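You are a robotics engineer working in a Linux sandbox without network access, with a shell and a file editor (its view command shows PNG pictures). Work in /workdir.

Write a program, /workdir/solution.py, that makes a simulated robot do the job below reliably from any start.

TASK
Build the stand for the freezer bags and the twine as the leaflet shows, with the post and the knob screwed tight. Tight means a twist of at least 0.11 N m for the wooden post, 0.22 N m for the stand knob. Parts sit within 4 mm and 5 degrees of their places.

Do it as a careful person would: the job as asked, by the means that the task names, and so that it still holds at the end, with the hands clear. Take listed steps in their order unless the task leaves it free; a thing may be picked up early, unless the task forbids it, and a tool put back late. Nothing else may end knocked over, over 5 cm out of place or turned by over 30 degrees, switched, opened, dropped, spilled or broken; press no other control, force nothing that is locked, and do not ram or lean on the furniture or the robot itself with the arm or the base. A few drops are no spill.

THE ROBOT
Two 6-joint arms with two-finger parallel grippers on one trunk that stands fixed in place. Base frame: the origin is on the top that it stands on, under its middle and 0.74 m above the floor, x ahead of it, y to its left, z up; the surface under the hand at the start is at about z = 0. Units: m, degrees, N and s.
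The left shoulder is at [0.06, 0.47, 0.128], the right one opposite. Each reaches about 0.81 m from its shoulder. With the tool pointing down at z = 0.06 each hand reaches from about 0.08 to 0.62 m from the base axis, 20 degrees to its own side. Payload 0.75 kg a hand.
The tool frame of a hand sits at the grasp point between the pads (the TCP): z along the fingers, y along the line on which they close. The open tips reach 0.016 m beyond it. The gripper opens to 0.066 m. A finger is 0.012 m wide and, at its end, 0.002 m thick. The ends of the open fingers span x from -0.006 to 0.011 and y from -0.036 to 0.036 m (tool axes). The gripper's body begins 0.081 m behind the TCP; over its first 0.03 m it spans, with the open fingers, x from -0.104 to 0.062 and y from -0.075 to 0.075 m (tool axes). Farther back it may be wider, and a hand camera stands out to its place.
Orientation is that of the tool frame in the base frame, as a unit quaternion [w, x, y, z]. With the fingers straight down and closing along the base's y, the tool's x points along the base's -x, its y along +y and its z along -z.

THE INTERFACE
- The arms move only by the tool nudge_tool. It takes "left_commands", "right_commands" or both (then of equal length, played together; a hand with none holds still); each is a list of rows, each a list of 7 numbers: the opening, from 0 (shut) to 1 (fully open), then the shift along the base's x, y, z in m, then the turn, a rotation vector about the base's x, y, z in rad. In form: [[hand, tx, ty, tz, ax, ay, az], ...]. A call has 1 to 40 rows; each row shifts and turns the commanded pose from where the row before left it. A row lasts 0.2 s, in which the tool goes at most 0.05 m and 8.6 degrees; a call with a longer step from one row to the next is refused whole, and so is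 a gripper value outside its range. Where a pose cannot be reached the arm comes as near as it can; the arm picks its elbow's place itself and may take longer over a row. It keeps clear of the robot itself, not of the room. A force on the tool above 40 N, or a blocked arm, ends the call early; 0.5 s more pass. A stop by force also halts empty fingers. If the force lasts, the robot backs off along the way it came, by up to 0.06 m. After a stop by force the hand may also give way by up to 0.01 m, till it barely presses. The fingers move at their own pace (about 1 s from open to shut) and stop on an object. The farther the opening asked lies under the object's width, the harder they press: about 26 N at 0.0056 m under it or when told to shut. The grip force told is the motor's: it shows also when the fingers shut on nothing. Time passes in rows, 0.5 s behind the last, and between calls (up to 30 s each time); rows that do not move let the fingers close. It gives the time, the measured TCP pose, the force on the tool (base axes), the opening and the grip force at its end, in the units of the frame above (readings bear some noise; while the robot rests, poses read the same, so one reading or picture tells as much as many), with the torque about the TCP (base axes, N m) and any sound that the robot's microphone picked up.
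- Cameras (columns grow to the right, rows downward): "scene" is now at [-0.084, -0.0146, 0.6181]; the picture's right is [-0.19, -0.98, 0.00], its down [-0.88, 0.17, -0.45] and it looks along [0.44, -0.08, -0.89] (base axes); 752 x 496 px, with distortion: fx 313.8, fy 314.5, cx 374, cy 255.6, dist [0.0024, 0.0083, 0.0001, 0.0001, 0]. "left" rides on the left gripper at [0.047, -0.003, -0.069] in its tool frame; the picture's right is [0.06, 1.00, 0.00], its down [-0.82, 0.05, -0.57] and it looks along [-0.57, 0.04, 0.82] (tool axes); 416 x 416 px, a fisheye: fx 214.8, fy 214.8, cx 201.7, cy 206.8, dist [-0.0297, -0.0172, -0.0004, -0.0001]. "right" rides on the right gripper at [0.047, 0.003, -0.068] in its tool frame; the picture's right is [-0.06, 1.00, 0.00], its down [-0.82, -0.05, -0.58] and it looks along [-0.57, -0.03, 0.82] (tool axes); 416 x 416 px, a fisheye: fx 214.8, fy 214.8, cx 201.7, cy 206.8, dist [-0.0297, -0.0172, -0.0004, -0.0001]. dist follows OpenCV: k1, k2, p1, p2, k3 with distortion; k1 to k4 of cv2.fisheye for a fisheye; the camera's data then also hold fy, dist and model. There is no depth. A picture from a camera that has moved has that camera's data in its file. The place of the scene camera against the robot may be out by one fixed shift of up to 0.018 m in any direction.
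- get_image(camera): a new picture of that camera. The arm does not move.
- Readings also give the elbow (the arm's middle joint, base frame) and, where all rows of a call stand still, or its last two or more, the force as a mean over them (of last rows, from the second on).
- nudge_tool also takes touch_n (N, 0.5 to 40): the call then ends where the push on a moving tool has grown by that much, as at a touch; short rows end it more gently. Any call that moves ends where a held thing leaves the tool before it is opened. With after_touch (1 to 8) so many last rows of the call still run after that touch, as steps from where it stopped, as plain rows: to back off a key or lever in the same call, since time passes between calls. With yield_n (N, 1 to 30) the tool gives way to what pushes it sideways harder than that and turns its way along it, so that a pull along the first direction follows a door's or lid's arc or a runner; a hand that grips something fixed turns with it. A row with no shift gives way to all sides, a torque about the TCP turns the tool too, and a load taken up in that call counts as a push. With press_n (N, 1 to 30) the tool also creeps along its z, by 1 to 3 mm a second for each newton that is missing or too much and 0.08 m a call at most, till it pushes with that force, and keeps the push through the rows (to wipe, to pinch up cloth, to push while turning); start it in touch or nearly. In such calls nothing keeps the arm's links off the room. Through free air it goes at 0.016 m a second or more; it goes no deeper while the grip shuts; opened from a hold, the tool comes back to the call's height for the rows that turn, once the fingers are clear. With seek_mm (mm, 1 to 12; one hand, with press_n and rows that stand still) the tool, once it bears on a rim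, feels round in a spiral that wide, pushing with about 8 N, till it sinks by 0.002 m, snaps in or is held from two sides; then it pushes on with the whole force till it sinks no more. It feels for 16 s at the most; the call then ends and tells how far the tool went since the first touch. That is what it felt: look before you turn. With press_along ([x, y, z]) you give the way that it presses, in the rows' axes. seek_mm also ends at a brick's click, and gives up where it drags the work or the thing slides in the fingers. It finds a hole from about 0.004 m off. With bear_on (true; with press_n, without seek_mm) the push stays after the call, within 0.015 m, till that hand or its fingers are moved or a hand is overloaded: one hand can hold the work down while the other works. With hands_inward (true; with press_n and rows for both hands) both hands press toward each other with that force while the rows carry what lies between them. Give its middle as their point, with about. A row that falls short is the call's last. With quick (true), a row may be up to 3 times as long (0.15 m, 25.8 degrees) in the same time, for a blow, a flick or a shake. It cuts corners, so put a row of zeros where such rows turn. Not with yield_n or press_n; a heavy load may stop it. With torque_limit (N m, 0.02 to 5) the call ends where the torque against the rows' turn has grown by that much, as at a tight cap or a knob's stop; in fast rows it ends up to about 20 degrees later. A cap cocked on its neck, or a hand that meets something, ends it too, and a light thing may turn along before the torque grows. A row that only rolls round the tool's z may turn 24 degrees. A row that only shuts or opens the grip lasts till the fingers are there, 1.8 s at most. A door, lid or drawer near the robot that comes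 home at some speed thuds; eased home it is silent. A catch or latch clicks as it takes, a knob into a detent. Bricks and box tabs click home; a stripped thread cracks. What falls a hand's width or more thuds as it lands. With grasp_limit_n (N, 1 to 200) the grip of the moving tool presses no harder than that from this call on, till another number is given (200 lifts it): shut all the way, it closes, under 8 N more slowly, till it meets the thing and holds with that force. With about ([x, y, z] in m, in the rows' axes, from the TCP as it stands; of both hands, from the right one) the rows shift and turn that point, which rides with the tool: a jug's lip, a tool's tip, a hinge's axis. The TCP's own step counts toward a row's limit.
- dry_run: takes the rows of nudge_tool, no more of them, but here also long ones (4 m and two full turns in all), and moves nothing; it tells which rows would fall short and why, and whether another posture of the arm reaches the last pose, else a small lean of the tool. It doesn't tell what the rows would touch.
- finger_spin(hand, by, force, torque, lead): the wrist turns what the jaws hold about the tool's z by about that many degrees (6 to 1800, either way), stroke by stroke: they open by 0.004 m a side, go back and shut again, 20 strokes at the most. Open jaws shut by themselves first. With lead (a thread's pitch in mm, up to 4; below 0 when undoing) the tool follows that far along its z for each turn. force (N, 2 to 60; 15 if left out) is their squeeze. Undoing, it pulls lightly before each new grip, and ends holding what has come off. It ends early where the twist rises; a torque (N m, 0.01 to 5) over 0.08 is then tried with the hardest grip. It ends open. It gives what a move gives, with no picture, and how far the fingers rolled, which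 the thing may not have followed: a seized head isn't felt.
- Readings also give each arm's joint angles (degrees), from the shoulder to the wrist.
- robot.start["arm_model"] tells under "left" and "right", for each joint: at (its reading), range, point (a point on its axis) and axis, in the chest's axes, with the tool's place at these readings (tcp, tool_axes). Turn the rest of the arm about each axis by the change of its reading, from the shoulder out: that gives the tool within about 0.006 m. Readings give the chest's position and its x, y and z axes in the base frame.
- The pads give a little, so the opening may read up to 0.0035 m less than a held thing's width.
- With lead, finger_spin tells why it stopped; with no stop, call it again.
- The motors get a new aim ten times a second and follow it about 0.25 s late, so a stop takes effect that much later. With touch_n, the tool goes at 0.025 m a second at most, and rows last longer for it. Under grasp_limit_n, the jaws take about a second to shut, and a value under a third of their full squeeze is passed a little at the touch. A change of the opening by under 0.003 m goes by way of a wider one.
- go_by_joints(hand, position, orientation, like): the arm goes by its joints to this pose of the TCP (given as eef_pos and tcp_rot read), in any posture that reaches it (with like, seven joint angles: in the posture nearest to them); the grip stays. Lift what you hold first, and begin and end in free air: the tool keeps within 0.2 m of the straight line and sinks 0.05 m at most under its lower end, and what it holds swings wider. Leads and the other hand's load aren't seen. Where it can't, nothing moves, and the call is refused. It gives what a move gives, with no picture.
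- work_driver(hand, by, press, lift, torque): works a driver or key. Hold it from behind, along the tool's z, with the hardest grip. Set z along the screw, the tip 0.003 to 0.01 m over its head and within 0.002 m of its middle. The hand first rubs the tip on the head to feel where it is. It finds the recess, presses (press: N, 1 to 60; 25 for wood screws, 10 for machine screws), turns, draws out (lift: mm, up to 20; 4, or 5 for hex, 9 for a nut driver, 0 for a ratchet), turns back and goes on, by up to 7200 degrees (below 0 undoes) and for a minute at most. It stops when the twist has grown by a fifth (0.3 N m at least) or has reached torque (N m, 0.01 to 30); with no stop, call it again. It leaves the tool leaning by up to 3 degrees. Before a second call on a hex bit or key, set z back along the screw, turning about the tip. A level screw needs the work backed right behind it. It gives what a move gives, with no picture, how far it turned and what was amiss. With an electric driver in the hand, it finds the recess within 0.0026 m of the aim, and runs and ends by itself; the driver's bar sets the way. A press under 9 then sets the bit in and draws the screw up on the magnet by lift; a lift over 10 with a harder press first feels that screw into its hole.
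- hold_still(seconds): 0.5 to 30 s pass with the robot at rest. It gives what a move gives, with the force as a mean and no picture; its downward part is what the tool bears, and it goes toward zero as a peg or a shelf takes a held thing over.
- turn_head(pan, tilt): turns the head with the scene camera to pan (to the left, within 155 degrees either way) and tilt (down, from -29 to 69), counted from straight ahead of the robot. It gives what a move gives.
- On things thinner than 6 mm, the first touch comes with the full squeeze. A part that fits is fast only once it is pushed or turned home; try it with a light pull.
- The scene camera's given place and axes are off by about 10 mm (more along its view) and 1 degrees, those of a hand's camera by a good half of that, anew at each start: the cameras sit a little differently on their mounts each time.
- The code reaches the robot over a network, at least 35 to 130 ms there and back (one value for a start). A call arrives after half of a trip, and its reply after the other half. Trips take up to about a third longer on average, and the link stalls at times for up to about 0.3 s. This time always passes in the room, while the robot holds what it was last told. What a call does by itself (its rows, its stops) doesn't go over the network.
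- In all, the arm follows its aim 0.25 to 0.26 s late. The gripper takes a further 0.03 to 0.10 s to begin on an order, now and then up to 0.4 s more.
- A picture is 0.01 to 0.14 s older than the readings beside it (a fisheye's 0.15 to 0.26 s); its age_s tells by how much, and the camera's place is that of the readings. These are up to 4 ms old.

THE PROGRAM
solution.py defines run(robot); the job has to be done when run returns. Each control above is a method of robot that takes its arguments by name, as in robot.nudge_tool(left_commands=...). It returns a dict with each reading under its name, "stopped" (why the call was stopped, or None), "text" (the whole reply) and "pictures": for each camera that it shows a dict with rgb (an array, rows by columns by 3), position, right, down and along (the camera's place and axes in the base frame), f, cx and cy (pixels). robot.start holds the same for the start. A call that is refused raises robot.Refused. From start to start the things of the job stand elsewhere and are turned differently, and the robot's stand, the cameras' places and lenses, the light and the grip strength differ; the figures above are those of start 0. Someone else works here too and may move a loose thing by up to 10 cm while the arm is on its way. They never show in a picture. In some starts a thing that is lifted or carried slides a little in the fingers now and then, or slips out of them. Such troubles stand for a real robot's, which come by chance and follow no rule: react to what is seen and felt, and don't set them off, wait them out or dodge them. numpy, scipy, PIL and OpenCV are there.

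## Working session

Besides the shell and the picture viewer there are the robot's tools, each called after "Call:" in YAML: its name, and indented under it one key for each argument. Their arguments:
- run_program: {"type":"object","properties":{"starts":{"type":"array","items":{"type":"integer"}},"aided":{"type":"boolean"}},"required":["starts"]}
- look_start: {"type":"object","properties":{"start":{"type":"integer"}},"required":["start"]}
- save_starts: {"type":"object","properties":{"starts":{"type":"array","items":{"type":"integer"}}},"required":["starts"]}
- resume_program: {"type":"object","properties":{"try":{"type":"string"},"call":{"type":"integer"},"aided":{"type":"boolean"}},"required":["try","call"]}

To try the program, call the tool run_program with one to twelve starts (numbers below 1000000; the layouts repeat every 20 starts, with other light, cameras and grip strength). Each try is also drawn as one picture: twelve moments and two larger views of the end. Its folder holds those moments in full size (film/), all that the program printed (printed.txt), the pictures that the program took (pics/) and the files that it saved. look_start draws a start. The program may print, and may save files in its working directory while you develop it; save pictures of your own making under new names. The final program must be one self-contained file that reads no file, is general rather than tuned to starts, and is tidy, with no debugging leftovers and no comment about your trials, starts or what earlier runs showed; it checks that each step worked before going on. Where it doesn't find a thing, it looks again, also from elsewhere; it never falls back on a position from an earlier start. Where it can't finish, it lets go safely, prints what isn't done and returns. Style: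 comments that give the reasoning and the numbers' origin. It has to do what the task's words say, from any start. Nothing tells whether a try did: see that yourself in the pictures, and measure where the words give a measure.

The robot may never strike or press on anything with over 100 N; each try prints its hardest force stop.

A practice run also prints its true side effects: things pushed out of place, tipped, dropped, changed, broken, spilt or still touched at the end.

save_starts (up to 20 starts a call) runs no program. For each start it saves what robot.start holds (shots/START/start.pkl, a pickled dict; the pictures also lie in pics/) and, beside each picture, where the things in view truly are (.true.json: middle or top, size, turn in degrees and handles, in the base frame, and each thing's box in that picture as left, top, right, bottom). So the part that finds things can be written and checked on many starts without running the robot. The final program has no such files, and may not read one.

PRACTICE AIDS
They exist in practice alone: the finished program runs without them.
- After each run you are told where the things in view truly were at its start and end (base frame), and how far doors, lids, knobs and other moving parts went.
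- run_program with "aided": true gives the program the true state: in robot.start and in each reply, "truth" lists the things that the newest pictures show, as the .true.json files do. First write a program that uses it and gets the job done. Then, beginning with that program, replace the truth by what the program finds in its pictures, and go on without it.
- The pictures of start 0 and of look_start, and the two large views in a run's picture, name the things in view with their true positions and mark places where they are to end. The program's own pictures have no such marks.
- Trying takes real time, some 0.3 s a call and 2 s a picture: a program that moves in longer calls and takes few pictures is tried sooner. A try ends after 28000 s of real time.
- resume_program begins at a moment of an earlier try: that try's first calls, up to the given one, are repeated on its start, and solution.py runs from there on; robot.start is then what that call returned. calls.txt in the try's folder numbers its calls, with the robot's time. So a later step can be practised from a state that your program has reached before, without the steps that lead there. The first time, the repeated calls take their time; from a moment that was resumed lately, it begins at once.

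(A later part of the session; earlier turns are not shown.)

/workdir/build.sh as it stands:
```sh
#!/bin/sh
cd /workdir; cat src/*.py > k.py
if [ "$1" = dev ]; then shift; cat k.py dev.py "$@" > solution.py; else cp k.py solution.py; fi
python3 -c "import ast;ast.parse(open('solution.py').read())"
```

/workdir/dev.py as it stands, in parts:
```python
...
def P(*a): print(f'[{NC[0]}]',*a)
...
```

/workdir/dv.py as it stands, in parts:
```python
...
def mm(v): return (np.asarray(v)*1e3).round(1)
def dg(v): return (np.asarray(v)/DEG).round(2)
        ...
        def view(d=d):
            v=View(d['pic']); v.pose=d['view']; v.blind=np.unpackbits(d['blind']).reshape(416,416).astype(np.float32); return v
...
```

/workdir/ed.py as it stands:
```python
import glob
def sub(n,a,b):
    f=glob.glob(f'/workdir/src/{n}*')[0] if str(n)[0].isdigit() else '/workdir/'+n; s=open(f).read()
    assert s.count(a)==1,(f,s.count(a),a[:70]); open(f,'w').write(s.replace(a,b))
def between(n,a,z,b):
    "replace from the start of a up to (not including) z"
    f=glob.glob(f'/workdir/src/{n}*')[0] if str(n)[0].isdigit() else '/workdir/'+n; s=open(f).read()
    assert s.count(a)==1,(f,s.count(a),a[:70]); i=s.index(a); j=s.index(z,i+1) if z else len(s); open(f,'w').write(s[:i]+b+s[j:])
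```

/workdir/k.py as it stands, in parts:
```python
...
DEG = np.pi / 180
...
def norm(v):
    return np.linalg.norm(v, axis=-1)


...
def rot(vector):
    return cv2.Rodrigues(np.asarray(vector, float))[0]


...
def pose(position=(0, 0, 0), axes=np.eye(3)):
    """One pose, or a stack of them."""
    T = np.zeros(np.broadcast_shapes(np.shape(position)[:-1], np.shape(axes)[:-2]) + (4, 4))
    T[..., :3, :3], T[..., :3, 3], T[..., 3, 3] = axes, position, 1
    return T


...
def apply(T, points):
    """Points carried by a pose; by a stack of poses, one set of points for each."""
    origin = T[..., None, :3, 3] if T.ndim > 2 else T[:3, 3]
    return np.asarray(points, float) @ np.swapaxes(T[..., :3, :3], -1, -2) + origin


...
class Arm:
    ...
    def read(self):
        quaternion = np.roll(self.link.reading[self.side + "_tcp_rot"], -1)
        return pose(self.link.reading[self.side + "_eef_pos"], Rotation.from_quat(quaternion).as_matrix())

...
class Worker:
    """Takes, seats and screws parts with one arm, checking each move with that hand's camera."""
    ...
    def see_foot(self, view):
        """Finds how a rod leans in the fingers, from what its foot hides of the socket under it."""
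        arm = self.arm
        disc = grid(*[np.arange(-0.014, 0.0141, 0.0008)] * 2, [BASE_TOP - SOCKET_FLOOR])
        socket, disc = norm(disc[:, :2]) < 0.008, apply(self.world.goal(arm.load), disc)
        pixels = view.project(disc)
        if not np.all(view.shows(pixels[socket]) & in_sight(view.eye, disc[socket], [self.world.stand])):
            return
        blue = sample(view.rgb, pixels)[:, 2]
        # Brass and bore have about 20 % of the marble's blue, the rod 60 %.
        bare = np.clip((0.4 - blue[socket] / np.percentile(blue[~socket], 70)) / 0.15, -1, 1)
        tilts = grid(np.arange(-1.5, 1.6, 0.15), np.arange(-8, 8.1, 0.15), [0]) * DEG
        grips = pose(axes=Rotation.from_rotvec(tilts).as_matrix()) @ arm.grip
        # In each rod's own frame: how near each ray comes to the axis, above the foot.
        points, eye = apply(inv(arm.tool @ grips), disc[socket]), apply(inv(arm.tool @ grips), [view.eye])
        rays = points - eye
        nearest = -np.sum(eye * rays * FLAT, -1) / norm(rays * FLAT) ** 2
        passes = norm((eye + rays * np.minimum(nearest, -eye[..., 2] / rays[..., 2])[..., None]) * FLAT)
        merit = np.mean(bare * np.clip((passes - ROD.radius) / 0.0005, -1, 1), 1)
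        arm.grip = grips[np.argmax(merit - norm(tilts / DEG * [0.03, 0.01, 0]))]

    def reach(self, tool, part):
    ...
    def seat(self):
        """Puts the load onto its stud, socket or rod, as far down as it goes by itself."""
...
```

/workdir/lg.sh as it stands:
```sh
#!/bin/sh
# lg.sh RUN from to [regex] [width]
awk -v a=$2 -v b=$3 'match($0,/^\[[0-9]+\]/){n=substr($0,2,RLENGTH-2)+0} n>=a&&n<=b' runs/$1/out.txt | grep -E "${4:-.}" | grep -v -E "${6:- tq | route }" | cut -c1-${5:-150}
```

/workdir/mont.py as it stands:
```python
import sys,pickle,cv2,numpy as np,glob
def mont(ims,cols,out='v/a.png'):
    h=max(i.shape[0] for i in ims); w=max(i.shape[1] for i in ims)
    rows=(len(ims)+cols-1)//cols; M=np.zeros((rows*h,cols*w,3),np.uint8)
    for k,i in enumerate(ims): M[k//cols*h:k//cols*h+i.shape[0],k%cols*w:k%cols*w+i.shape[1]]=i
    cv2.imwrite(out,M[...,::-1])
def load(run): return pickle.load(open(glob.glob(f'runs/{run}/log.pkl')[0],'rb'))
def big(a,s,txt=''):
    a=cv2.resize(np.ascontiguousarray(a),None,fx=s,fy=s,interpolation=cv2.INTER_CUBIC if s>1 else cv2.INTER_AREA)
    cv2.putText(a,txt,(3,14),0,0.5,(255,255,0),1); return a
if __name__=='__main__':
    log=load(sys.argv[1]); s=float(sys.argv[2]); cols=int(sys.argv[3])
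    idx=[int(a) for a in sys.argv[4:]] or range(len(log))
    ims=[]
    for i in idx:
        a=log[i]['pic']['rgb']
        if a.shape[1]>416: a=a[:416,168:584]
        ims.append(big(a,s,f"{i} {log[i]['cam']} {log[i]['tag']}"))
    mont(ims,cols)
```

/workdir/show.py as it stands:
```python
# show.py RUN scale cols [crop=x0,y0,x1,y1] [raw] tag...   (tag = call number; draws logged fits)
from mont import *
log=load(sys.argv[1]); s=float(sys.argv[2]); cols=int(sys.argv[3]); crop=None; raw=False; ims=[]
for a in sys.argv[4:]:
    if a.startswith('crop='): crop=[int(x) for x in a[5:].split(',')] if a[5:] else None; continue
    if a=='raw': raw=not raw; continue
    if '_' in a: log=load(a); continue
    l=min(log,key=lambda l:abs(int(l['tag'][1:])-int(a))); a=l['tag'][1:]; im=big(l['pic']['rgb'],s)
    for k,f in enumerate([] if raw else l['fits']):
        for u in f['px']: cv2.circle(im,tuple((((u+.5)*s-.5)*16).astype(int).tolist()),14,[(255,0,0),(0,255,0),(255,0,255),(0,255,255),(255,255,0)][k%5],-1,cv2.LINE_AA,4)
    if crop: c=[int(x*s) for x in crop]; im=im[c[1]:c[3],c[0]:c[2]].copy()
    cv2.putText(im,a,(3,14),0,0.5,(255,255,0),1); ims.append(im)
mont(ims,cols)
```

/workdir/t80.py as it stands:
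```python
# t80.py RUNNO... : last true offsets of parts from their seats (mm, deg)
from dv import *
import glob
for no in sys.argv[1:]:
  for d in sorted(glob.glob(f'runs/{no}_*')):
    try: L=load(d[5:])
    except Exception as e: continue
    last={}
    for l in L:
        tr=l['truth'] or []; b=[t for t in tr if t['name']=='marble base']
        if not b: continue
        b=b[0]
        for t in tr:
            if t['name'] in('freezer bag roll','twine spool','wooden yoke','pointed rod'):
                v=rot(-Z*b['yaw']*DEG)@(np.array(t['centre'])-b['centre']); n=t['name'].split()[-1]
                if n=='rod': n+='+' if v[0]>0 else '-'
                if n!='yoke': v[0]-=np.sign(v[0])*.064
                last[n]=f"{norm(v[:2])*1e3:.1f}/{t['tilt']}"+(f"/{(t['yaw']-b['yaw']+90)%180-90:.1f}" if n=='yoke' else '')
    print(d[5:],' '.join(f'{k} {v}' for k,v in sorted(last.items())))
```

Call:
run_program:
  starts: [294,295,296,297,298,299,300,301,317,319]
  aided: true

```text
start 294: the program ran to its end; ended at 1222 s after 1030 calls; force stops 0; side effects: none; picture: runs/058_start294/film.png
truly, at the start (base frame, m): marble base middle [0.199, 0.061, 0.02], turned -29.0 degrees; pointed rod middle [0.337, 0.421, 0.093], turned -68.0 degrees; pointed rod middle [0.357, 0.372, 0.093], turned -68.0 degrees; freezer bag roll middle [0.167, -0.324, 0.065], turned -155.0 degrees; twine spool middle [0.377, -0.017, 0.05], turned 12.0 degrees; wooden yoke middle [0.295, -0.192, 0.021], turned -94.0 degrees; wooden post middle [0.38, 0.316, 0.085], turned 112.0 degrees; stand knob middle [0.401, 0.07, 0.012], turned -69.0 degrees; post tray middle [0.322, 0.353, 0.017], turned -68.0 degrees; blue dish cloth middle [0.24, -0.698, 0.019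], its own corners [[0.335, -0.759, 0.004], [0.288, -0.667, 0.002], [0.203, -0.607, 0.001], [0.198, -0.808, 0.002]], 26% lying open; refill tray middle [0.344, -0.195, 0.01], turned -94.0 degrees
truly, at the end (base frame, m): marble base middle [0.199, 0.061, 0.02], turned -29.0 degrees; pointed rod middle [0.144, 0.092, 0.095], turned -128.0 degrees; pointed rod middle [0.255, 0.029, 0.095], turned -80.0 degrees; freezer bag roll middle [0.255, 0.028, 0.091], turned -4.0 degrees; twine spool middle [0.143, 0.091, 0.076], turned -16.0 degrees; wooden yoke middle [0.199, 0.06, 0.171], turned -29.0 degrees; wooden post middle [0.199, 0.061, 0.107], turned 81.0 degrees; stand knob middle [0.199, 0.061, 0.188], turned -115.0 degrees; post tray middle [0.322, 0.353, 0.017], turned -68.0 degrees; refill tray middle [0.344, -0.195, 0.01], turned -94.0 degrees; blue dish cloth middle [0.24, -0.698, 0.019], its own corners [[0.335, -0.759, 0.004], [0.288, -0.667, 0.002], [0.203, -0.607, 0.001], [0.198, -0.808, 0.002]], 26% lying open
[1030] The stand is built.

start 295: the program ran to its end; ended at 1094 s after 910 calls; force stops 0; side effects: none; picture: runs/058_start295/film.png
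truly, at the start (base frame, m): marble base middle [0.269, -0.069, 0.02], turned -133.0 degrees; pointed rod middle [0.294, 0.251, 0.093], turned -92.0 degrees; pointed rod middle [0.292, 0.197, 0.093], turned -92.0 degrees; freezer bag roll middle [0.092, -0.297, 0.065], turned -113.0 degrees; twine spool middle [0.393, -0.398, 0.05], turned 96.0 degrees; wooden yoke middle [0.205, -0.345, 0.021], turned -90.0 degrees; wooden post middle [0.291, 0.137, 0.085], turned 88.0 degrees; stand knob middle [0.385, 0.193, 0.012], turned 96.0 degrees; post tray middle [0.252, 0.194, 0.017], turned -92.0 degrees; refill tray middle [0.255, -0.345, 0.01], turned -90.0 degrees; bag stand leaflet middle [0.526, -0.046, 0.133], turned -90.0 degrees
truly, at the end (base frame, m): marble base middle [0.269, -0.071, 0.02], turned -134.0 degrees; pointed rod middle [0.314, -0.025, 0.095], turned -111.0 degrees; pointed rod middle [0.225, -0.117, 0.095], turned -164.0 degrees; freezer bag roll middle [0.314, -0.025, 0.091], turned -6.0 degrees; twine spool middle [0.225, -0.116, 0.076], turned 143.0 degrees; wooden yoke middle [0.27, -0.07, 0.171], turned -134.0 degrees; wooden post middle [0.269, -0.071, 0.107], turned 0.0 degrees; stand knob middle [0.269, -0.071, 0.188], turned 62.0 degrees; refill tray middle [0.255, -0.345, 0.01], turned -90.0 degrees; post tray middle [0.252, 0.194, 0.017], turned -92.0 degrees
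[910] The stand is built.

start 296: the program ran to its end; ended at 1121 s after 927 calls; force stops 0; side effects: none; picture: runs/058_start296/film.png
truly, at the start (base frame, m): marble base middle [0.231, -0.021, 0.02], turned -144.0 degrees; pointed rod middle [0.323, 0.29, 0.093], turned -86.0 degrees; pointed rod middle [0.327, 0.236, 0.093], turned -86.0 degrees; freezer bag roll middle [0.282, -0.203, 0.07], turned -103.0 degrees; twine spool middle [0.373, -0.226, 0.05], turned -39.0 degrees; wooden yoke middle [0.205, -0.289, 0.021], turned -84.0 degrees; wooden post middle [0.332, 0.177, 0.085], turned 94.0 degrees; stand knob middle [0.327, 0.398, 0.012], turned -45.0 degrees; post tray middle [0.288, 0.229, 0.017], turned -86.0 degrees; bag stand leaflet middle [0.532, -0.108, 0.133], turned -92.0 degrees; refill tray middle [0.255, -0.284, 0.01], turned -84.0 degrees
truly, at the end (base frame, m): marble base middle [0.235, -0.025, 0.02], turned -147.0 degrees; pointed rod middle [0.289, 0.01, 0.095], turned -128.0 degrees; pointed rod middle [0.182, -0.059, 0.095], turned -157.0 degrees; freezer bag roll middle [0.181, -0.061, 0.091], turned -72.0 degrees; twine spool middle [0.289, 0.01, 0.076], turned 139.0 degrees; wooden yoke middle [0.235, -0.026, 0.171], turned -147.0 degrees; wooden post middle [0.235, -0.025, 0.107], turned -21.0 degrees; stand knob middle [0.235, -0.025, 0.188], turned 91.0 degrees; refill tray middle [0.243, -0.289, 0.01], turned -88.0 degrees; post tray middle [0.288, 0.229, 0.017], turned -86.0 degrees; blue dish cloth middle [0.19, -0.748, 0.019], its own corners [[0.285, -0.809, 0.004], [0.238, -0.717, 0.002], [0.153, -0.657, 0.001], [0.148, -0.858, 0.002]], 26% lying open; bag stand leaflet middle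 [0.532, -0.108, 0.133], turned -92.0 degrees
[927] The stand is built.

start 297: the program ran to its end; ended at 1078 s after 885 calls; force stops 0; side effects: none; picture: runs/058_start297/film.png
truly, at the start (base frame, m): marble base middle [0.286, 0.041, 0.02], turned 27.0 degrees; pointed rod middle [0.349, 0.365, 0.093], turned -85.0 degrees; pointed rod middle [0.354, 0.311, 0.093], turned -85.0 degrees; freezer bag roll middle [0.376, -0.376, 0.065], turned 72.0 degrees; twine spool middle [0.16, -0.127, 0.05], turned 14.0 degrees; wooden yoke middle [0.273, -0.207, 0.021], turned -87.0 degrees; wooden post middle [0.36, 0.251, 0.085], turned 95.0 degrees; stand knob middle [0.178, 0.22, 0.012], turned 106.0 degrees; refill tray middle [0.323, -0.204, 0.01], turned -87.0 degrees; post tray middle [0.315, 0.304, 0.017], turned -85.0 degrees; bag stand leaflet middle [0.566, 0.103, 0.133], turned -97.0 degrees
truly, at the end (base frame, m): marble base middle [0.286, 0.041, 0.02], turned 27.0 degrees; pointed rod middle [0.343, 0.07, 0.095], turned -134.0 degrees; pointed rod middle [0.228, 0.013, 0.095], turned -89.0 degrees; freezer bag roll middle [0.229, 0.013, 0.091], turned 130.0 degrees; twine spool middle [0.343, 0.071, 0.076], turned -4.0 degrees; wooden yoke middle [0.286, 0.042, 0.171], turned 27.0 degrees; wooden post middle [0.286, 0.041, 0.107], turned 91.0 degrees; stand knob middle [0.286, 0.041, 0.188], turned 84.0 degrees; post tray middle [0.315, 0.304, 0.017], turned -85.0 degrees; refill tray middle [0.323, -0.204, 0.01], turned -87.0 degrees; blue dish cloth middle [0.24, -0.698, 0.019], its own corners [[0.335, -0.759, 0.004], [0.288, -0.666, 0.002], [0.203, -0.607, 0.001], [0.199, -0.808, 0.002]], 26% lying open
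[885] The stand is built.

start 298: the program ran to its end; ended at 1131 s after 961 calls; force stops 0; side effects: none; picture: runs/058_start298/film.png
truly, at the start (base frame, m): marble base middle [0.322, -0.071, 0.02], turned -80.0 degrees; pointed rod middle [0.377, 0.264, 0.093], turned -80.0 degrees; pointed rod middle [0.386, 0.21, 0.093], turned -80.0 degrees; freezer bag roll middle [0.433, -0.408, 0.065], turned 82.0 degrees; twine spool middle [0.152, -0.13, 0.05], turned 137.0 degrees; wooden yoke middle [0.267, -0.361, 0.021], turned -96.0 degrees; wooden post middle [0.396, 0.151, 0.085], turned 100.0 degrees; stand knob middle [0.153, -0.018, 0.012], turned -176.0 degrees; post tray middle [0.347, 0.2, 0.017], turned -80.0 degrees; bag stand leaflet middle [0.584, -0.164, 0.133], turned -86.0 degrees; refill tray middle [0.316, -0.366, 0.01], turned -96.0 degrees
truly, at the end (base frame, m): marble base middle [0.26, -0.045, 0.02], turned -73.0 degrees; pointed rod middle [0.241, 0.016, 0.095], turned -124.0 degrees; pointed rod middle [0.279, -0.106, 0.095], turned -180.0 degrees; freezer bag roll middle [0.278, -0.106, 0.091], turned 129.0 degrees; twine spool middle [0.241, 0.016, 0.076], turned 138.0 degrees; wooden yoke middle [0.26, -0.046, 0.171], turned -73.0 degrees; wooden post middle [0.26, -0.045, 0.107], turned 81.0 degrees; stand knob middle [0.26, -0.045, 0.188], turned 73.0 degrees; refill tray middle [0.316, -0.366, 0.01], turned -96.0 degrees; post tray middle [0.347, 0.2, 0.017], turned -80.0 degrees; bag stand leaflet middle [0.584, -0.164, 0.133], turned -86.0 degrees
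[961] The stand is built.

start 299: the program ran to its end; ended at 1093 s after 932 calls; force stops 0; side effects: none; picture: runs/058_start299/film.png
truly, at the start (base frame, m): marble base middle [0.218, -0.001, 0.02], turned -159.0 degrees; pointed rod middle [0.302, 0.285, 0.093], turned -77.0 degrees; pointed rod middle [0.314, 0.232, 0.093], turned -77.0 degrees; freezer bag roll middle [0.276, -0.155, 0.065], turned 59.0 degrees; twine spool middle [0.127, -0.189, 0.05], turned -3.0 degrees; wooden yoke middle [0.211, -0.307, 0.021], turned -93.0 degrees; wooden post middle [0.328, 0.174, 0.085], turned 103.0 degrees; stand knob middle [0.284, 0.394, 0.012], turned 89.0 degrees; post tray middle [0.276, 0.219, 0.017], turned -77.0 degrees; bag stand leaflet middle [0.505, -0.02, 0.133], turned -91.0 degrees; refill tray middle [0.261, -0.31, 0.01], turned -93.0 degrees
truly, at the end (base frame, m): marble base middle [0.218, -0.002, 0.02], turned -160.0 degrees; pointed rod middle [0.278, 0.02, 0.095], turned -120.0 degrees; pointed rod middle [0.158, -0.024, 0.095], turned -103.0 degrees; freezer bag roll middle [0.157, -0.024, 0.091], turned 64.0 degrees; twine spool middle [0.278, 0.019, 0.076], turned -13.0 degrees; wooden yoke middle [0.219, -0.002, 0.171], turned -160.0 degrees; wooden post middle [0.218, -0.002, 0.107], turned 77.0 degrees; stand knob middle [0.218, -0.002, 0.188], turned -160.0 degrees; refill tray middle [0.261, -0.31, 0.01], turned -93.0 degrees; post tray middle [0.276, 0.219, 0.017], turned -77.0 degrees; blue dish cloth middle [0.19, -0.748, 0.019], its own corners [[0.285, -0.809, 0.004], [0.238, -0.717, 0.002], [0.153, -0.657, 0.001], [0.148, -0.858, 0.002]], 26% lying open
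[932] The stand is built.

start 300: the program ran to its end; ended at 1084 s after 913 calls; force stops 0; side effects: none; picture: runs/058_start300/film.png
truly, at the start (base frame, m): marble base middle [0.208, -0.012, 0.02], turned -177.0 degrees; pointed rod middle [0.341, 0.272, 0.093], turned -80.0 degrees; pointed rod middle [0.351, 0.219, 0.093], turned -80.0 degrees; freezer bag roll middle [0.209, -0.163, 0.065], turned -21.0 degrees; twine spool middle [0.383, -0.13, 0.05], turned -17.0 degrees; wooden yoke middle [0.273, -0.363, 0.021], turned -96.0 degrees; wooden post middle [0.362, 0.16, 0.085], turned 100.0 degrees; stand knob middle [0.438, -0.03, 0.012], turned 102.0 degrees; post tray middle [0.312, 0.208, 0.017], turned -80.0 degrees; bag stand leaflet middle [0.591, -0.084, 0.133], turned -91.0 degrees; refill tray middle [0.322, -0.368, 0.01], turned -96.0 degrees
truly, at the end (base frame, m): marble base middle [0.208, -0.012, 0.02], turned -177.0 degrees; pointed rod middle [0.272, -0.009, 0.095], turned -138.0 degrees; pointed rod middle [0.144, -0.015, 0.095], turned -121.0 degrees; freezer bag roll middle [0.142, -0.016, 0.091], turned -48.0 degrees; twine spool middle [0.272, -0.011, 0.076], turned 16.0 degrees; wooden yoke middle [0.209, -0.013, 0.171], turned -178.0 degrees; wooden post middle [0.208, -0.012, 0.107], turned -17.0 degrees; stand knob middle [0.208, -0.012, 0.188], turned 102.0 degrees; refill tray middle [0.322, -0.368, 0.01], turned -96.0 degrees; post tray middle [0.312, 0.208, 0.017], turned -80.0 degrees
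[913] The stand is built.

start 301: the program ran to its end; ended at 1188 s after 1019 calls; force stops 0; side effects: none; picture: runs/058_start301/film.png
truly, at the start (base frame, m): marble base middle [0.386, -0.028, 0.02], turned -138.0 degrees; pointed rod middle [0.395, 0.341, 0.093], turned -78.0 degrees; pointed rod middle [0.406, 0.288, 0.093], turned -78.0 degrees; freezer bag roll middle [0.423, -0.258, 0.069], turned -129.0 degrees; twine spool middle [0.22, -0.242, 0.05], turned 8.0 degrees; wooden yoke middle [0.337, -0.272, 0.021], turned -89.0 degrees; wooden post middle [0.418, 0.229, 0.085], turned 102.0 degrees; stand knob middle [0.216, 0.055, 0.012], turned -177.0 degrees; refill tray middle [0.387, -0.271, 0.01], turned -89.0 degrees; post tray middle [0.367, 0.276, 0.017], turned -78.0 degrees; bag stand leaflet middle [0.628, 0.029, 0.133], turned -89.0 degrees
truly, at the end (base frame, m): marble base middle [0.281, -0.027, 0.02], turned -159.0 degrees; pointed rod middle [0.34, -0.004, 0.095], turned -130.0 degrees; pointed rod middle [0.221, -0.05, 0.095], turned -175.0 degrees; freezer bag roll middle [0.22, -0.05, 0.091], turned -89.0 degrees; twine spool middle [0.341, -0.005, 0.076], turned -19.0 degrees; wooden yoke middle [0.28, -0.028, 0.171], turned -159.0 degrees; wooden post middle [0.281, -0.027, 0.107], turned -27.0 degrees; stand knob middle [0.281, -0.027, 0.188], turned 170.0 degrees; post tray middle [0.367, 0.276, 0.017], turned -78.0 degrees; refill tray middle [0.387, -0.271, 0.01], turned -89.0 degrees; blue dish cloth middle [0.29, -0.748, 0.019], its own corners [[0.385, -0.808, 0.004], [0.338, -0.716, 0.002], [0.253, -0.657, 0.001], [0.249, -0.858, 0.002]], 26% lying open
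[685] Trying again, since the twine spool does not sit right
[1019] The stand is built.

start 317: the program ran to its end; ended at 1090 s after 937 calls; force stops 0; side effects: none; picture: runs/058_start317/film.png
truly, at the start (base frame, m): marble base middle [0.286, 0.041, 0.02], turned 27.0 degrees; pointed rod middle [0.35, 0.365, 0.093], turned -85.0 degrees; pointed rod middle [0.354, 0.311, 0.093], turned -85.0 degrees; freezer bag roll middle [0.376, -0.376, 0.065], turned 72.0 degrees; twine spool middle [0.16, -0.127, 0.05], turned 14.0 degrees; wooden yoke middle [0.273, -0.207, 0.021], turned -87.0 degrees; wooden post middle [0.36, 0.251, 0.085], turned 95.0 degrees; stand knob middle [0.178, 0.22, 0.012], turned 106.0 degrees; post tray middle [0.315, 0.303, 0.017], turned -85.0 degrees; blue dish cloth middle [0.24, -0.698, 0.019], its own corners [[0.335, -0.759, 0.004], [0.288, -0.667, 0.002], [0.203, -0.607, 0.001], [0.198, -0.808, 0.002]], 26% lying open; refill tray middle [0.323, -0.204, 0.01], turned -87.0 degrees; bag stand leaflet middle [0.566, 0.102, 0.133], turned -97.0 degrees
truly, at the end (base frame, m): marble base middle [0.286, 0.041, 0.02], turned 27.0 degrees; pointed rod middle [0.343, 0.07, 0.095], turned -135.0 degrees; pointed rod middle [0.228, 0.012, 0.095], turned -89.0 degrees; freezer bag roll middle [0.228, 0.012, 0.091], turned -139.0 degrees; twine spool middle [0.343, 0.069, 0.076], turned -4.0 degrees; wooden yoke middle [0.286, 0.042, 0.171], turned 26.0 degrees; wooden post middle [0.286, 0.041, 0.107], turned 62.0 degrees; stand knob middle [0.286, 0.041, 0.188], turned 42.0 degrees; post tray middle [0.315, 0.303, 0.017], turned -85.0 degrees; refill tray middle [0.323, -0.204, 0.01], turned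 -87.0 degrees; blue dish cloth middle [0.24, -0.698, 0.019], its own corners [[0.335, -0.759, 0.004], [0.288, -0.667, 0.002], [0.203, -0.607, 0.001], [0.198, -0.808, 0.002]], 26% lying open
[937] The stand is built.

start 319: the program ran to its end; ended at 1104 s after 928 calls; force stops 0; side effects: none; picture: runs/058_start319/film.png
truly, at the start (base frame, m): marble base middle [0.218, -0.001, 0.02], turned -159.0 degrees; pointed rod middle [0.302, 0.285, 0.093], turned -77.0 degrees; pointed rod middle [0.314, 0.232, 0.093], turned -77.0 degrees; freezer bag roll middle [0.276, -0.155, 0.065], turned 59.0 degrees; twine spool middle [0.127, -0.188, 0.05], turned -3.0 degrees; wooden yoke middle [0.212, -0.307, 0.021], turned -93.0 degrees; wooden post middle [0.327, 0.174, 0.085], turned 103.0 degrees; stand knob middle [0.284, 0.394, 0.012], turned 89.0 degrees; bag stand leaflet middle [0.505, -0.02, 0.133], turned -91.0 degrees; post tray middle [0.276, 0.22, 0.017], turned -77.0 degrees; refill tray middle [0.261, -0.31, 0.01], turned -93.0 degrees
truly, at the end (base frame, m): marble base middle [0.218, -0.001, 0.02], turned -160.0 degrees; pointed rod middle [0.278, 0.021, 0.095], turned -117.0 degrees; pointed rod middle [0.158, -0.023, 0.095], turned -102.0 degrees; freezer bag roll middle [0.157, -0.023, 0.091], turned 66.0 degrees; twine spool middle [0.279, 0.022, 0.076], turned -28.0 degrees; wooden yoke middle [0.217, -0.001, 0.171], turned -160.0 degrees; wooden post middle [0.218, -0.001, 0.107], turned 93.0 degrees; stand knob middle [0.218, -0.001, 0.188], turned -103.0 degrees; refill tray middle [0.261, -0.31, 0.01], turned -93.0 degrees; post tray middle [0.276, 0.22, 0.017], turned -77.0 degrees; blue dish cloth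 middle [0.19, -0.748, 0.019], its own corners [[0.285, -0.809, 0.004], [0.238, -0.716, 0.002], [0.153, -0.657, 0.001], [0.149, -0.858, 0.002]], 26% lying open
[515] Trying again, since the twine spool is not where it was
[928] The stand is built.
```

```bash
cd /workdir; python t80.py 058; python t90.py 058; grep -H "blocked 1 (" runs/058*/out.txt; grep -h "blocked 0 (" runs/058*/out.txt | sed 's/.*)(//; s/)//' | awk '{m=99; for(i=1;i<=NF;i++) if($i<m) m=$i; print m}' | sort -n | head -8 | xargs; grep "== add" runs/058_start294/out.txt
```

```text
058_start294 rod+ 1.0/0 rod- 1.0/0 roll 2.0/0 spool 1.0/0 yoke 1.0/0/0.0
058_start295 rod+ 0.5/0 rod- 0.5/0 roll 0.5/0 spool 1.1/0 yoke 1.4/0/0.0
058_start296 rod+ 1.1/0 rod- 0.4/0 roll 1.2/0 spool 0.4/0 yoke 1.0/0/0.0
058_start297 rod+ 0.1/0 rod- 1.4/0 roll 1.1/0 spool 0.9/0 yoke 1.0/0/0.0
058_start298 rod+ 0.4/0 rod- 0.4/0 roll 0.7/0 spool 0.4/0 yoke 1.0/0/0.0
058_start299 rod+ 0.2/0 rod- 0.2/0 roll 0.9/0 spool 0.9/0 yoke 1.0/0/0.0
058_start300 rod+ 0.4/0 rod- 0.4/0 roll 2.2/0 spool 2.4/0 yoke 1.4/0/-1.0
058_start301 rod+ 0.3/0 rod- 0.8/0 roll 1.3/0 spool 1.0/0 yoke 1.4/0/0.0
058_start317 rod+ 0.1/0 rod- 1.0/0 roll 1.0/0 spool 1.1/0 yoke 1.0/0/-1.0
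058_start319 rod+ 0.2/0 rod- 0.2/0 roll 0.9/0 spool 1.4/0 yoke 1.0/0/0.0
058_start296 477 bag roll ('yoke', 463, [-12, -2, 0]) ('tray', 463, [-12, -5, 0])
058_start296 887 knob ('base', 861, [3, -2, 0])
7.6 13.1 13.2 13.5 13.7 14.7 14.8 15.1
[45] == add post t 81.4
[278] == add rod t 359.3
[473] == add rod t 554.5
[555] == add bag roll t 644.2
[638] == add twine spool t 738.1
[717] == add yoke t 833.2
[782] == add knob t 910.6
```

```bash
cd /workdir && ./lg.sh 058_start294 278 473 'plan|load|foot|inspect|blocked|SLIDE|glide False' 130 | head -70
```

```text
[278]  inspect post (-0.3 -0.5 -0.9) true(0.0 0.0)
[282]  plan seating 10.4 left grasp (0.0 0.0 125.0) lean 0
[315]  load 0.91:49/0.89:50 w 0.009 slid (0.0 0.0 -1.0) <0.0 -0.0 -0.0> err(1.9 0.9 -2.4) tilt0 z0.065
[315]   blocked 7 
[318]  load 0.91:49/0.89:50 w 0.009 slid (-0.0 0.0 0.0) <0.0 -0.0 -0.0> err(4.9 -0.2 -0.8) tilt0 z0.067
[318]   blocked 0 (-1.8 -2.0 23.9)(39.7 35.8 31.8 27.8 23.8 19.9 15.9)
[325]  load 0.89:50/0.89:174 w 0.009 slid (-0.0 0.0 0.0) <0.0 -0.0 -0.0> err(4.4 -0.3 -1.0) tilt0 z0.04
[325]  foot <-0.0 0.3 -0.0> err(4.5 -0.2 -1.2) tilt0 z0.04
[337]   glide False 3/3/0.4 3/0/0.2 3/1/4.2 F -3.4
[339]  load 0.89:174/0.89:161 w 0.009 slid (0.0 0.0 -1.0) <0.0 -0.3 -0.0> err(4.8 -2.1 -1.5) tilt2 z0.027
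[347]  load 0.89:161/0.93:144 w 0.009 slid (0.0 0.0 -0.0) <0.0 -0.0 -0.0> err(4.7 -1.7 -1.4) tilt4 z0.041
[347]  foot <0.1 8.1 -0.0> err(2.4 2.7 -0.5) tilt4 z0.041
[352]  load 0.93:144/0.88:161 w 0.009 slid (0.0 0.0 -1.0) <-0.1 -8.1 0.0> err(5.6 -2.0 0.6) tilt4 z0.043
[352]  foot <-0.0 -0.0 -0.0> err(5.3 -2.1 0.9) tilt4 z0.043
[357]  load 0.88:161/0.90:157 w 0.009 slid (-0.0 0.0 1.0) <0.0 0.0 0.0> err(4.9 -1.9 -1.3) tilt3 z0.039
[357]  foot <-0.0 8.1 -0.0> err(2.7 2.5 -1.1) tilt3 z0.039
[362]  load 0.90:157/0.87:154 w 0.009 slid (0.0 0.0 -1.0) <0.0 -8.1 -0.0> err(5.4 -1.1 0.3) tilt4 z0.043
[362]  foot <-0.0 -0.0 -0.0> err(5.1 -1.4 0.1) tilt4 z0.043
[367]  load 0.87:154/0.90:156 w 0.009 slid (-0.0 0.0 1.0) <0.0 0.0 0.0> err(4.9 -1.9 -1.3) tilt3 z0.041
[367]  foot <-0.0 7.9 -0.0> err(2.7 2.2 -1.0) tilt3 z0.041
[377]   glide False 3/3/0.8 3/2/2.2 5/0/4.2 F -2.2
[379]  load 0.90:156/0.89:160 w 0.009 slid (0.0 0.0 -3.0) <0.0 -7.9 0.0> err(5.9 -1.6 2.5) tilt4 z0.027
[387]  load 0.89:160/0.94:135 w 0.009 slid (-0.0 -0.0 1.0) <0.0 -0.0 -0.0> err(5.5 -2.1 0.7) tilt5 z0.04
[387]  foot <0.3 8.1 -0.0> err(3.1 1.5 1.0) tilt5 z0.04
[392]  load 0.94:135/0.88:154 w 0.009 slid (0.0 0.0 -1.0) <-0.3 -8.1 -0.0> err(5.4 -2.2 1.8) tilt3 z0.041
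[392]  foot <-0.0 -0.0 -0.0> err(5.1 -2.3 2.4) tilt3 z0.041
[397]  load 0.88:154/0.93:158 w 0.009 slid (-0.0 0.0 1.0) <0.0 0.0 0.0> err(5.5 -2.5 1.2) tilt5 z0.04
[397]  foot <0.3 8.1 -0.0> err(3.1 1.3 0.9) tilt5 z0.04
[403]  load 0.93:158/0.87:153 w 0.009 slid (0.0 0.0 -1.0) <-0.3 -8.1 -0.0> err(5.5 -2.5 2.5) tilt3 z0.043
[403]  foot <-0.0 -0.0 -0.0> err(5.3 -2.4 3.2) tilt3 z0.043
[408]  load 0.87:153/0.93:158 w 0.009 slid (-0.0 0.0 1.0) <0.0 0.0 0.0> err(4.8 -1.6 0.8) tilt5 z0.038
[408]  foot <0.3 8.1 -0.0> err(2.3 2.1 0.7) tilt5 z0.038
[417]   glide False 3/3/0.5 3/0/3.5 F -1.6
[419]  load 0.93:158/0.90:153 w 0.009 slid (0.0 0.0 -1.0) <-0.3 -8.1 -0.0> err(5.4 -2.3 1.4) tilt2 z0.026
[426]  load 0.90:153/0.95:130 w 0.009 slid (-0.0 0.0 2.0) <0.0 -0.0 -0.0> err(5.0 -2.5 -1.1) tilt6 z0.04
[426]  foot <-0.0 8.1 -0.0> err(2.4 1.3 -0.5) tilt6 z0.04
[432]  load 0.95:130/0.90:157 w 0.009 slid (0.0 0.0 -1.0) <0.0 -8.1 -0.0> err(5.9 -2.2 1.9) tilt2 z0.042
[432]  foot <0.4 6.3 -0.0> err(3.5 0.6 1.5) tilt2 z0.042
[436]  load 0.90:157/0.92:156 w 0.009 slid (0.0 0.0 -1.0) <-0.4 -6.3 -0.0> err(5.7 -2.5 2.5) tilt1 z0.039
[436]  foot <0.1 6.4 -0.0> err(3.8 0.3 2.2) tilt1 z0.039
[457]   glide False 3/5/1.2 5/4/1.5 6/9/1.1 3/2/0.3 2/0/1.6 2/0/1.1 F -2.0
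[459]  load 0.92:156/0.89:152 w 0.009 slid (0.0 -0.0 0.0) <-0.1 -6.4 0.0> err(5.5 -2.3 1.4) tilt1 z0.006
[473]  inspect rod (0.4 0.1 -1.3) true(0.5 -0.8)
```

```bash
cd /workdir && ./lg.sh 058_start294 318 340 '' 170; python - <<'EOF'
from dv import *
L=pickle.load(open('runs/058_start294/lags.pkl','rb'))
for l in L:
    if 325<l['n']<338: print(l['n'],mm(l['step'][:3]),dg(l['step'][3:]),mm(l['did'][:3]),dg(l['did'][3:]),l['F'],dg(l['q']).round())
EOF
python show.py 058_start294 1.0 3 raw 325 339 347
```

```text
[318]  load 0.91:49/0.89:50 w 0.009 slid (-0.0 0.0 0.0) <0.0 -0.0 -0.0> err(4.9 -0.2 -0.8) tilt0 z0.067
[318]  sight left True 0.89:174 moved (-0.4 0.1) err(4.2 0.2 0.0) tilt0 z0.0 trim (0.1 -0.2 -0.1) <-0.2 -0.0 -0.1>
[318]   blocked 0 (-1.8 -2.0 23.9)(39.7 35.8 31.8 27.8 23.8 19.9 15.9)
[323]   glide True 3/3/1.5 3/6/0.7 8/8/0.0 4/3/0.7 3/7/0.4 F -0.8
[325]  load 0.89:50/0.89:174 w 0.009 slid (-0.0 0.0 0.0) <0.0 -0.0 -0.0> err(4.4 -0.3 -1.0) tilt0 z0.04
[325]  sight left True 0.89:161 moved (0.0 -0.0) err(4.2 0.2 0.0) tilt0 z0.0 trim (-0.0 -0.0 0.0) <-0.1 -0.1 -0.0>
[325]  foot <-0.0 0.3 -0.0> err(4.5 -0.2 -1.2) tilt0 z0.04
[327]   glide True 3/5/0.5 3/5/1.4 F 0.2
[337]   glide False 3/3/0.4 3/0/0.2 3/1/4.2 F -3.4
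[339]  load 0.89:174/0.89:161 w 0.009 slid (0.0 0.0 -1.0) <0.0 -0.3 -0.0> err(4.8 -2.1 -1.5) tilt2 z0.027
[339]  sight left True 0.93:144 moved (0.1 -0.0) err(4.3 0.2 0.0) tilt0 z0.0 trim (-0.0 -0.1 0.2) <-0.1 -0.1 0.0>
326 [ 0.1 -0.6 -3. ] [-0.26 -0.35  0.  ] [ 0.6 -0.8 -5.3] [-0.22 -0.13  0.04] [3.2, -7.6, 0.5] [-65.  25.  67.  -3.  88.  -3.]
327 [-0.3  0.  -3. ] [-0.11 -0.25 -0.02] [ 0.2  1.3 -4.9] [ 0.17 -0.37 -0.16] [3.8, -9.2, 0.2] [-65.  25.  69.  -3.  87.  -4.]
328 [-0.6 -1.  -0. ] [-0.26  0.01  0.1 ] [-0.3 -0.   0.1] [-0.  -0.   0.1] [3.7, -7.2, -0.7] [-65.  25.  69.  -3.  87.  -4.]
329 [-0.3 -1.  -0.1] [-0.26  0.01  0.02] [ 0.2 -1.5 -0.2] [-0.37 -0.18 -0.12] [4.3, -8.9, 0.0] [-65.  25.  69.  -3.  86.  -4.]
330 [-0.5  0.2  0.1] [0.04 0.15 0.11] [-0.9 -0.9 -0.9] [0.04 0.51 0.52] [-2.9, 6.2, -3.2] [-65.  25.  69.  -3.  86.  -4.]
331 [0.3 1.  0.8] [ 0.01 -0.26 -0.31] [ 1.   0.1 -0.2] [ 0.11 -0.06 -0.25] [3.2, -7.5, 1.0] [-65.  25.  68.  -3.  87.  -4.]
332 [-0.5  0.9  0.9] [-0.07 -0.21 -0.11] [0.6 1.1 0.2] [ 0.01 -0.41 -0.02] [4.0, -7.7, 1.0] [-65.  25.  69.  -3.  86.  -4.]
333 [-1.  -0.   0.8] [-0.08  0.12 -0.09] [-1.4  0.3  0.1] [-0.03  0.16 -0.26] [3.5, -7.9, -0.3] [-65.  25.  69.  -3.  86.  -4.]
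334 [ 0.1 -0.3 -3. ] [-0.05 -0.01  0.  ] [-0.2 -0.2 -3.4] [-0.    0.   -0.03] [0.9, -0.6, 5.0] [-65.  25.  70.  -3.  86.  -4.]
335 [ 0.3 -0.1 -3.4] [-0.05 -0.01  0.02] [ 0.2 -0.1 -0. ] [-0.09  0.06 -0.  ] [-1.2, 2.6, 5.7] [-65.  25.  70.  -3.  85.  -3.]
336 [ 0.2 -0.1 -3.4] [ 0.02 -0.05  0.02] [ 1.9 -3.9 -0.8] [-0.75 -0.35 -0.03] [1.7, -4.0, 13.2] [-65.  25.  70.  -3.  84.  -3.]
```

View /workdir/v/a.png

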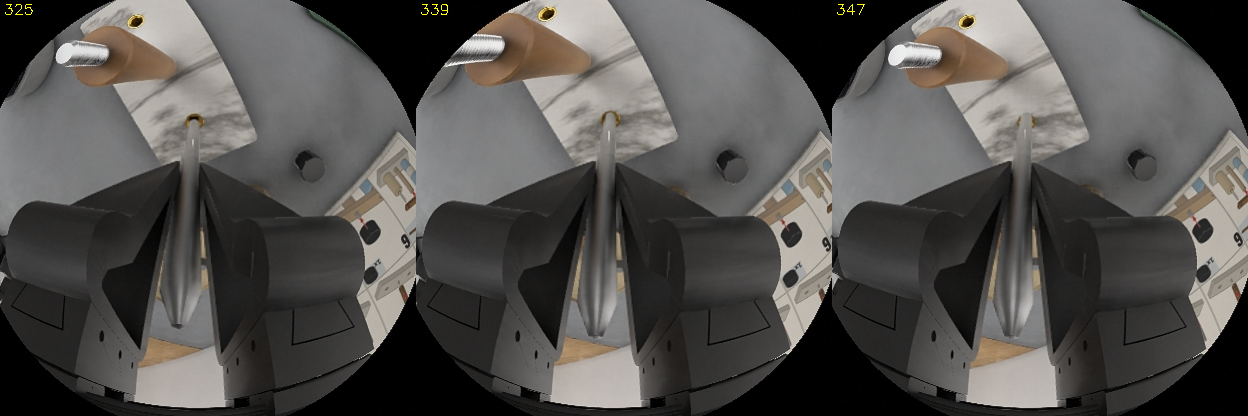

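```bash
cd /workdir && python - <<'EOF'
from ed import *
sub(70,'''        grips = pose(axes=Rotation.from_rotvec(tilts).as_matrix()) @ arm.grip
''','''        turns = pose(axes=Rotation.from_rotvec(tilts).as_matrix())
''')
sub(70,'''        points, eye = apply(inv(arm.tool @ grips), disc[socket]), apply(inv(arm.tool @ grips), [view.eye])
''','''        points, eye = (apply(inv(arm.tool @ turns @ arm.grip), places) for places in (disc[socket], [view.eye]))
''')
sub(70,'''        arm.grip = grips[np.argmax(merit - norm(tilts / DEG * [0.03, 0.01, 0]))]
''','''        turn = turns[np.argmax(merit - norm(tilts / DEG * [0.03, 0.01, 0]))]
        arm.grip, arm.taken = turn @ arm.grip, turn @ arm.taken
''')
EOF
cat > exp_rim.py <<'EOF'

# ======== test: the first descent of each part is off by a few mm, so that it bears on the rim
import os
RNG=np.random.default_rng(int.from_bytes(os.urandom(4),'little')); OFF={}
_lo=Worker.lower; _hl=Worker.height_left
def _l(s,h,aside=0*X):
    p=s.arm.load
    if id(p) not in OFF: OFF[id(p)]=rot(Z*RNG.uniform(0,7))@X*(RNG.uniform(8,10) if p.seat.play>.001 else RNG.uniform(2.5,4)); P(' PRETEND',p.name,mm(OFF[id(p)][:2]))
    return _lo(s,h,aside+OFF[id(p)])
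def _h(s):
    OFF[id(s.arm.load)]=0*X; r=_hl(s); P(' LEFT',mm(r)); return r
Worker.lower=_l; Worker.height_left=_h
EOF
./build.sh dev exp_rim.py; cat > t91.py <<'EOF'
# seat tries per part
import re,glob,sys,collections
C=collections.Counter()
for f in sorted(sum([glob.glob(f'runs/{n}_start*/out.txt') for n in sys.argv[1:]],[])):
    S=re.findall(r'\[(\d+)\] == (?:add )?(.*) t ',open(f).read())
    print(f[5:18],' '.join(f'{b.split()[-1]}:{int(c)-int(a)}' for (a,b),(c,_) in zip(S[4:],S[5:])))
EOF
python t91.py 049 050 052 | awk '{split($3,a,":");split($4,b,":");split($7,c,":"); if(a[2]>95||b[2]>95||c[2]>85) print}'
```

```text
049_start227/ post:218 rod:81 rod:77 roll:89 spool:92 yoke:109 knob:289
050_start229/ post:245 rod:259 rod:81 roll:88 spool:90 yoke:64 knob:243
050_start235/ post:227 rod:76 rod:139 roll:82 spool:87 yoke:60 knob:242
052_start250/ post:219 rod:87 rod:81 roll:76 spool:99 yoke:109 knob:241
```

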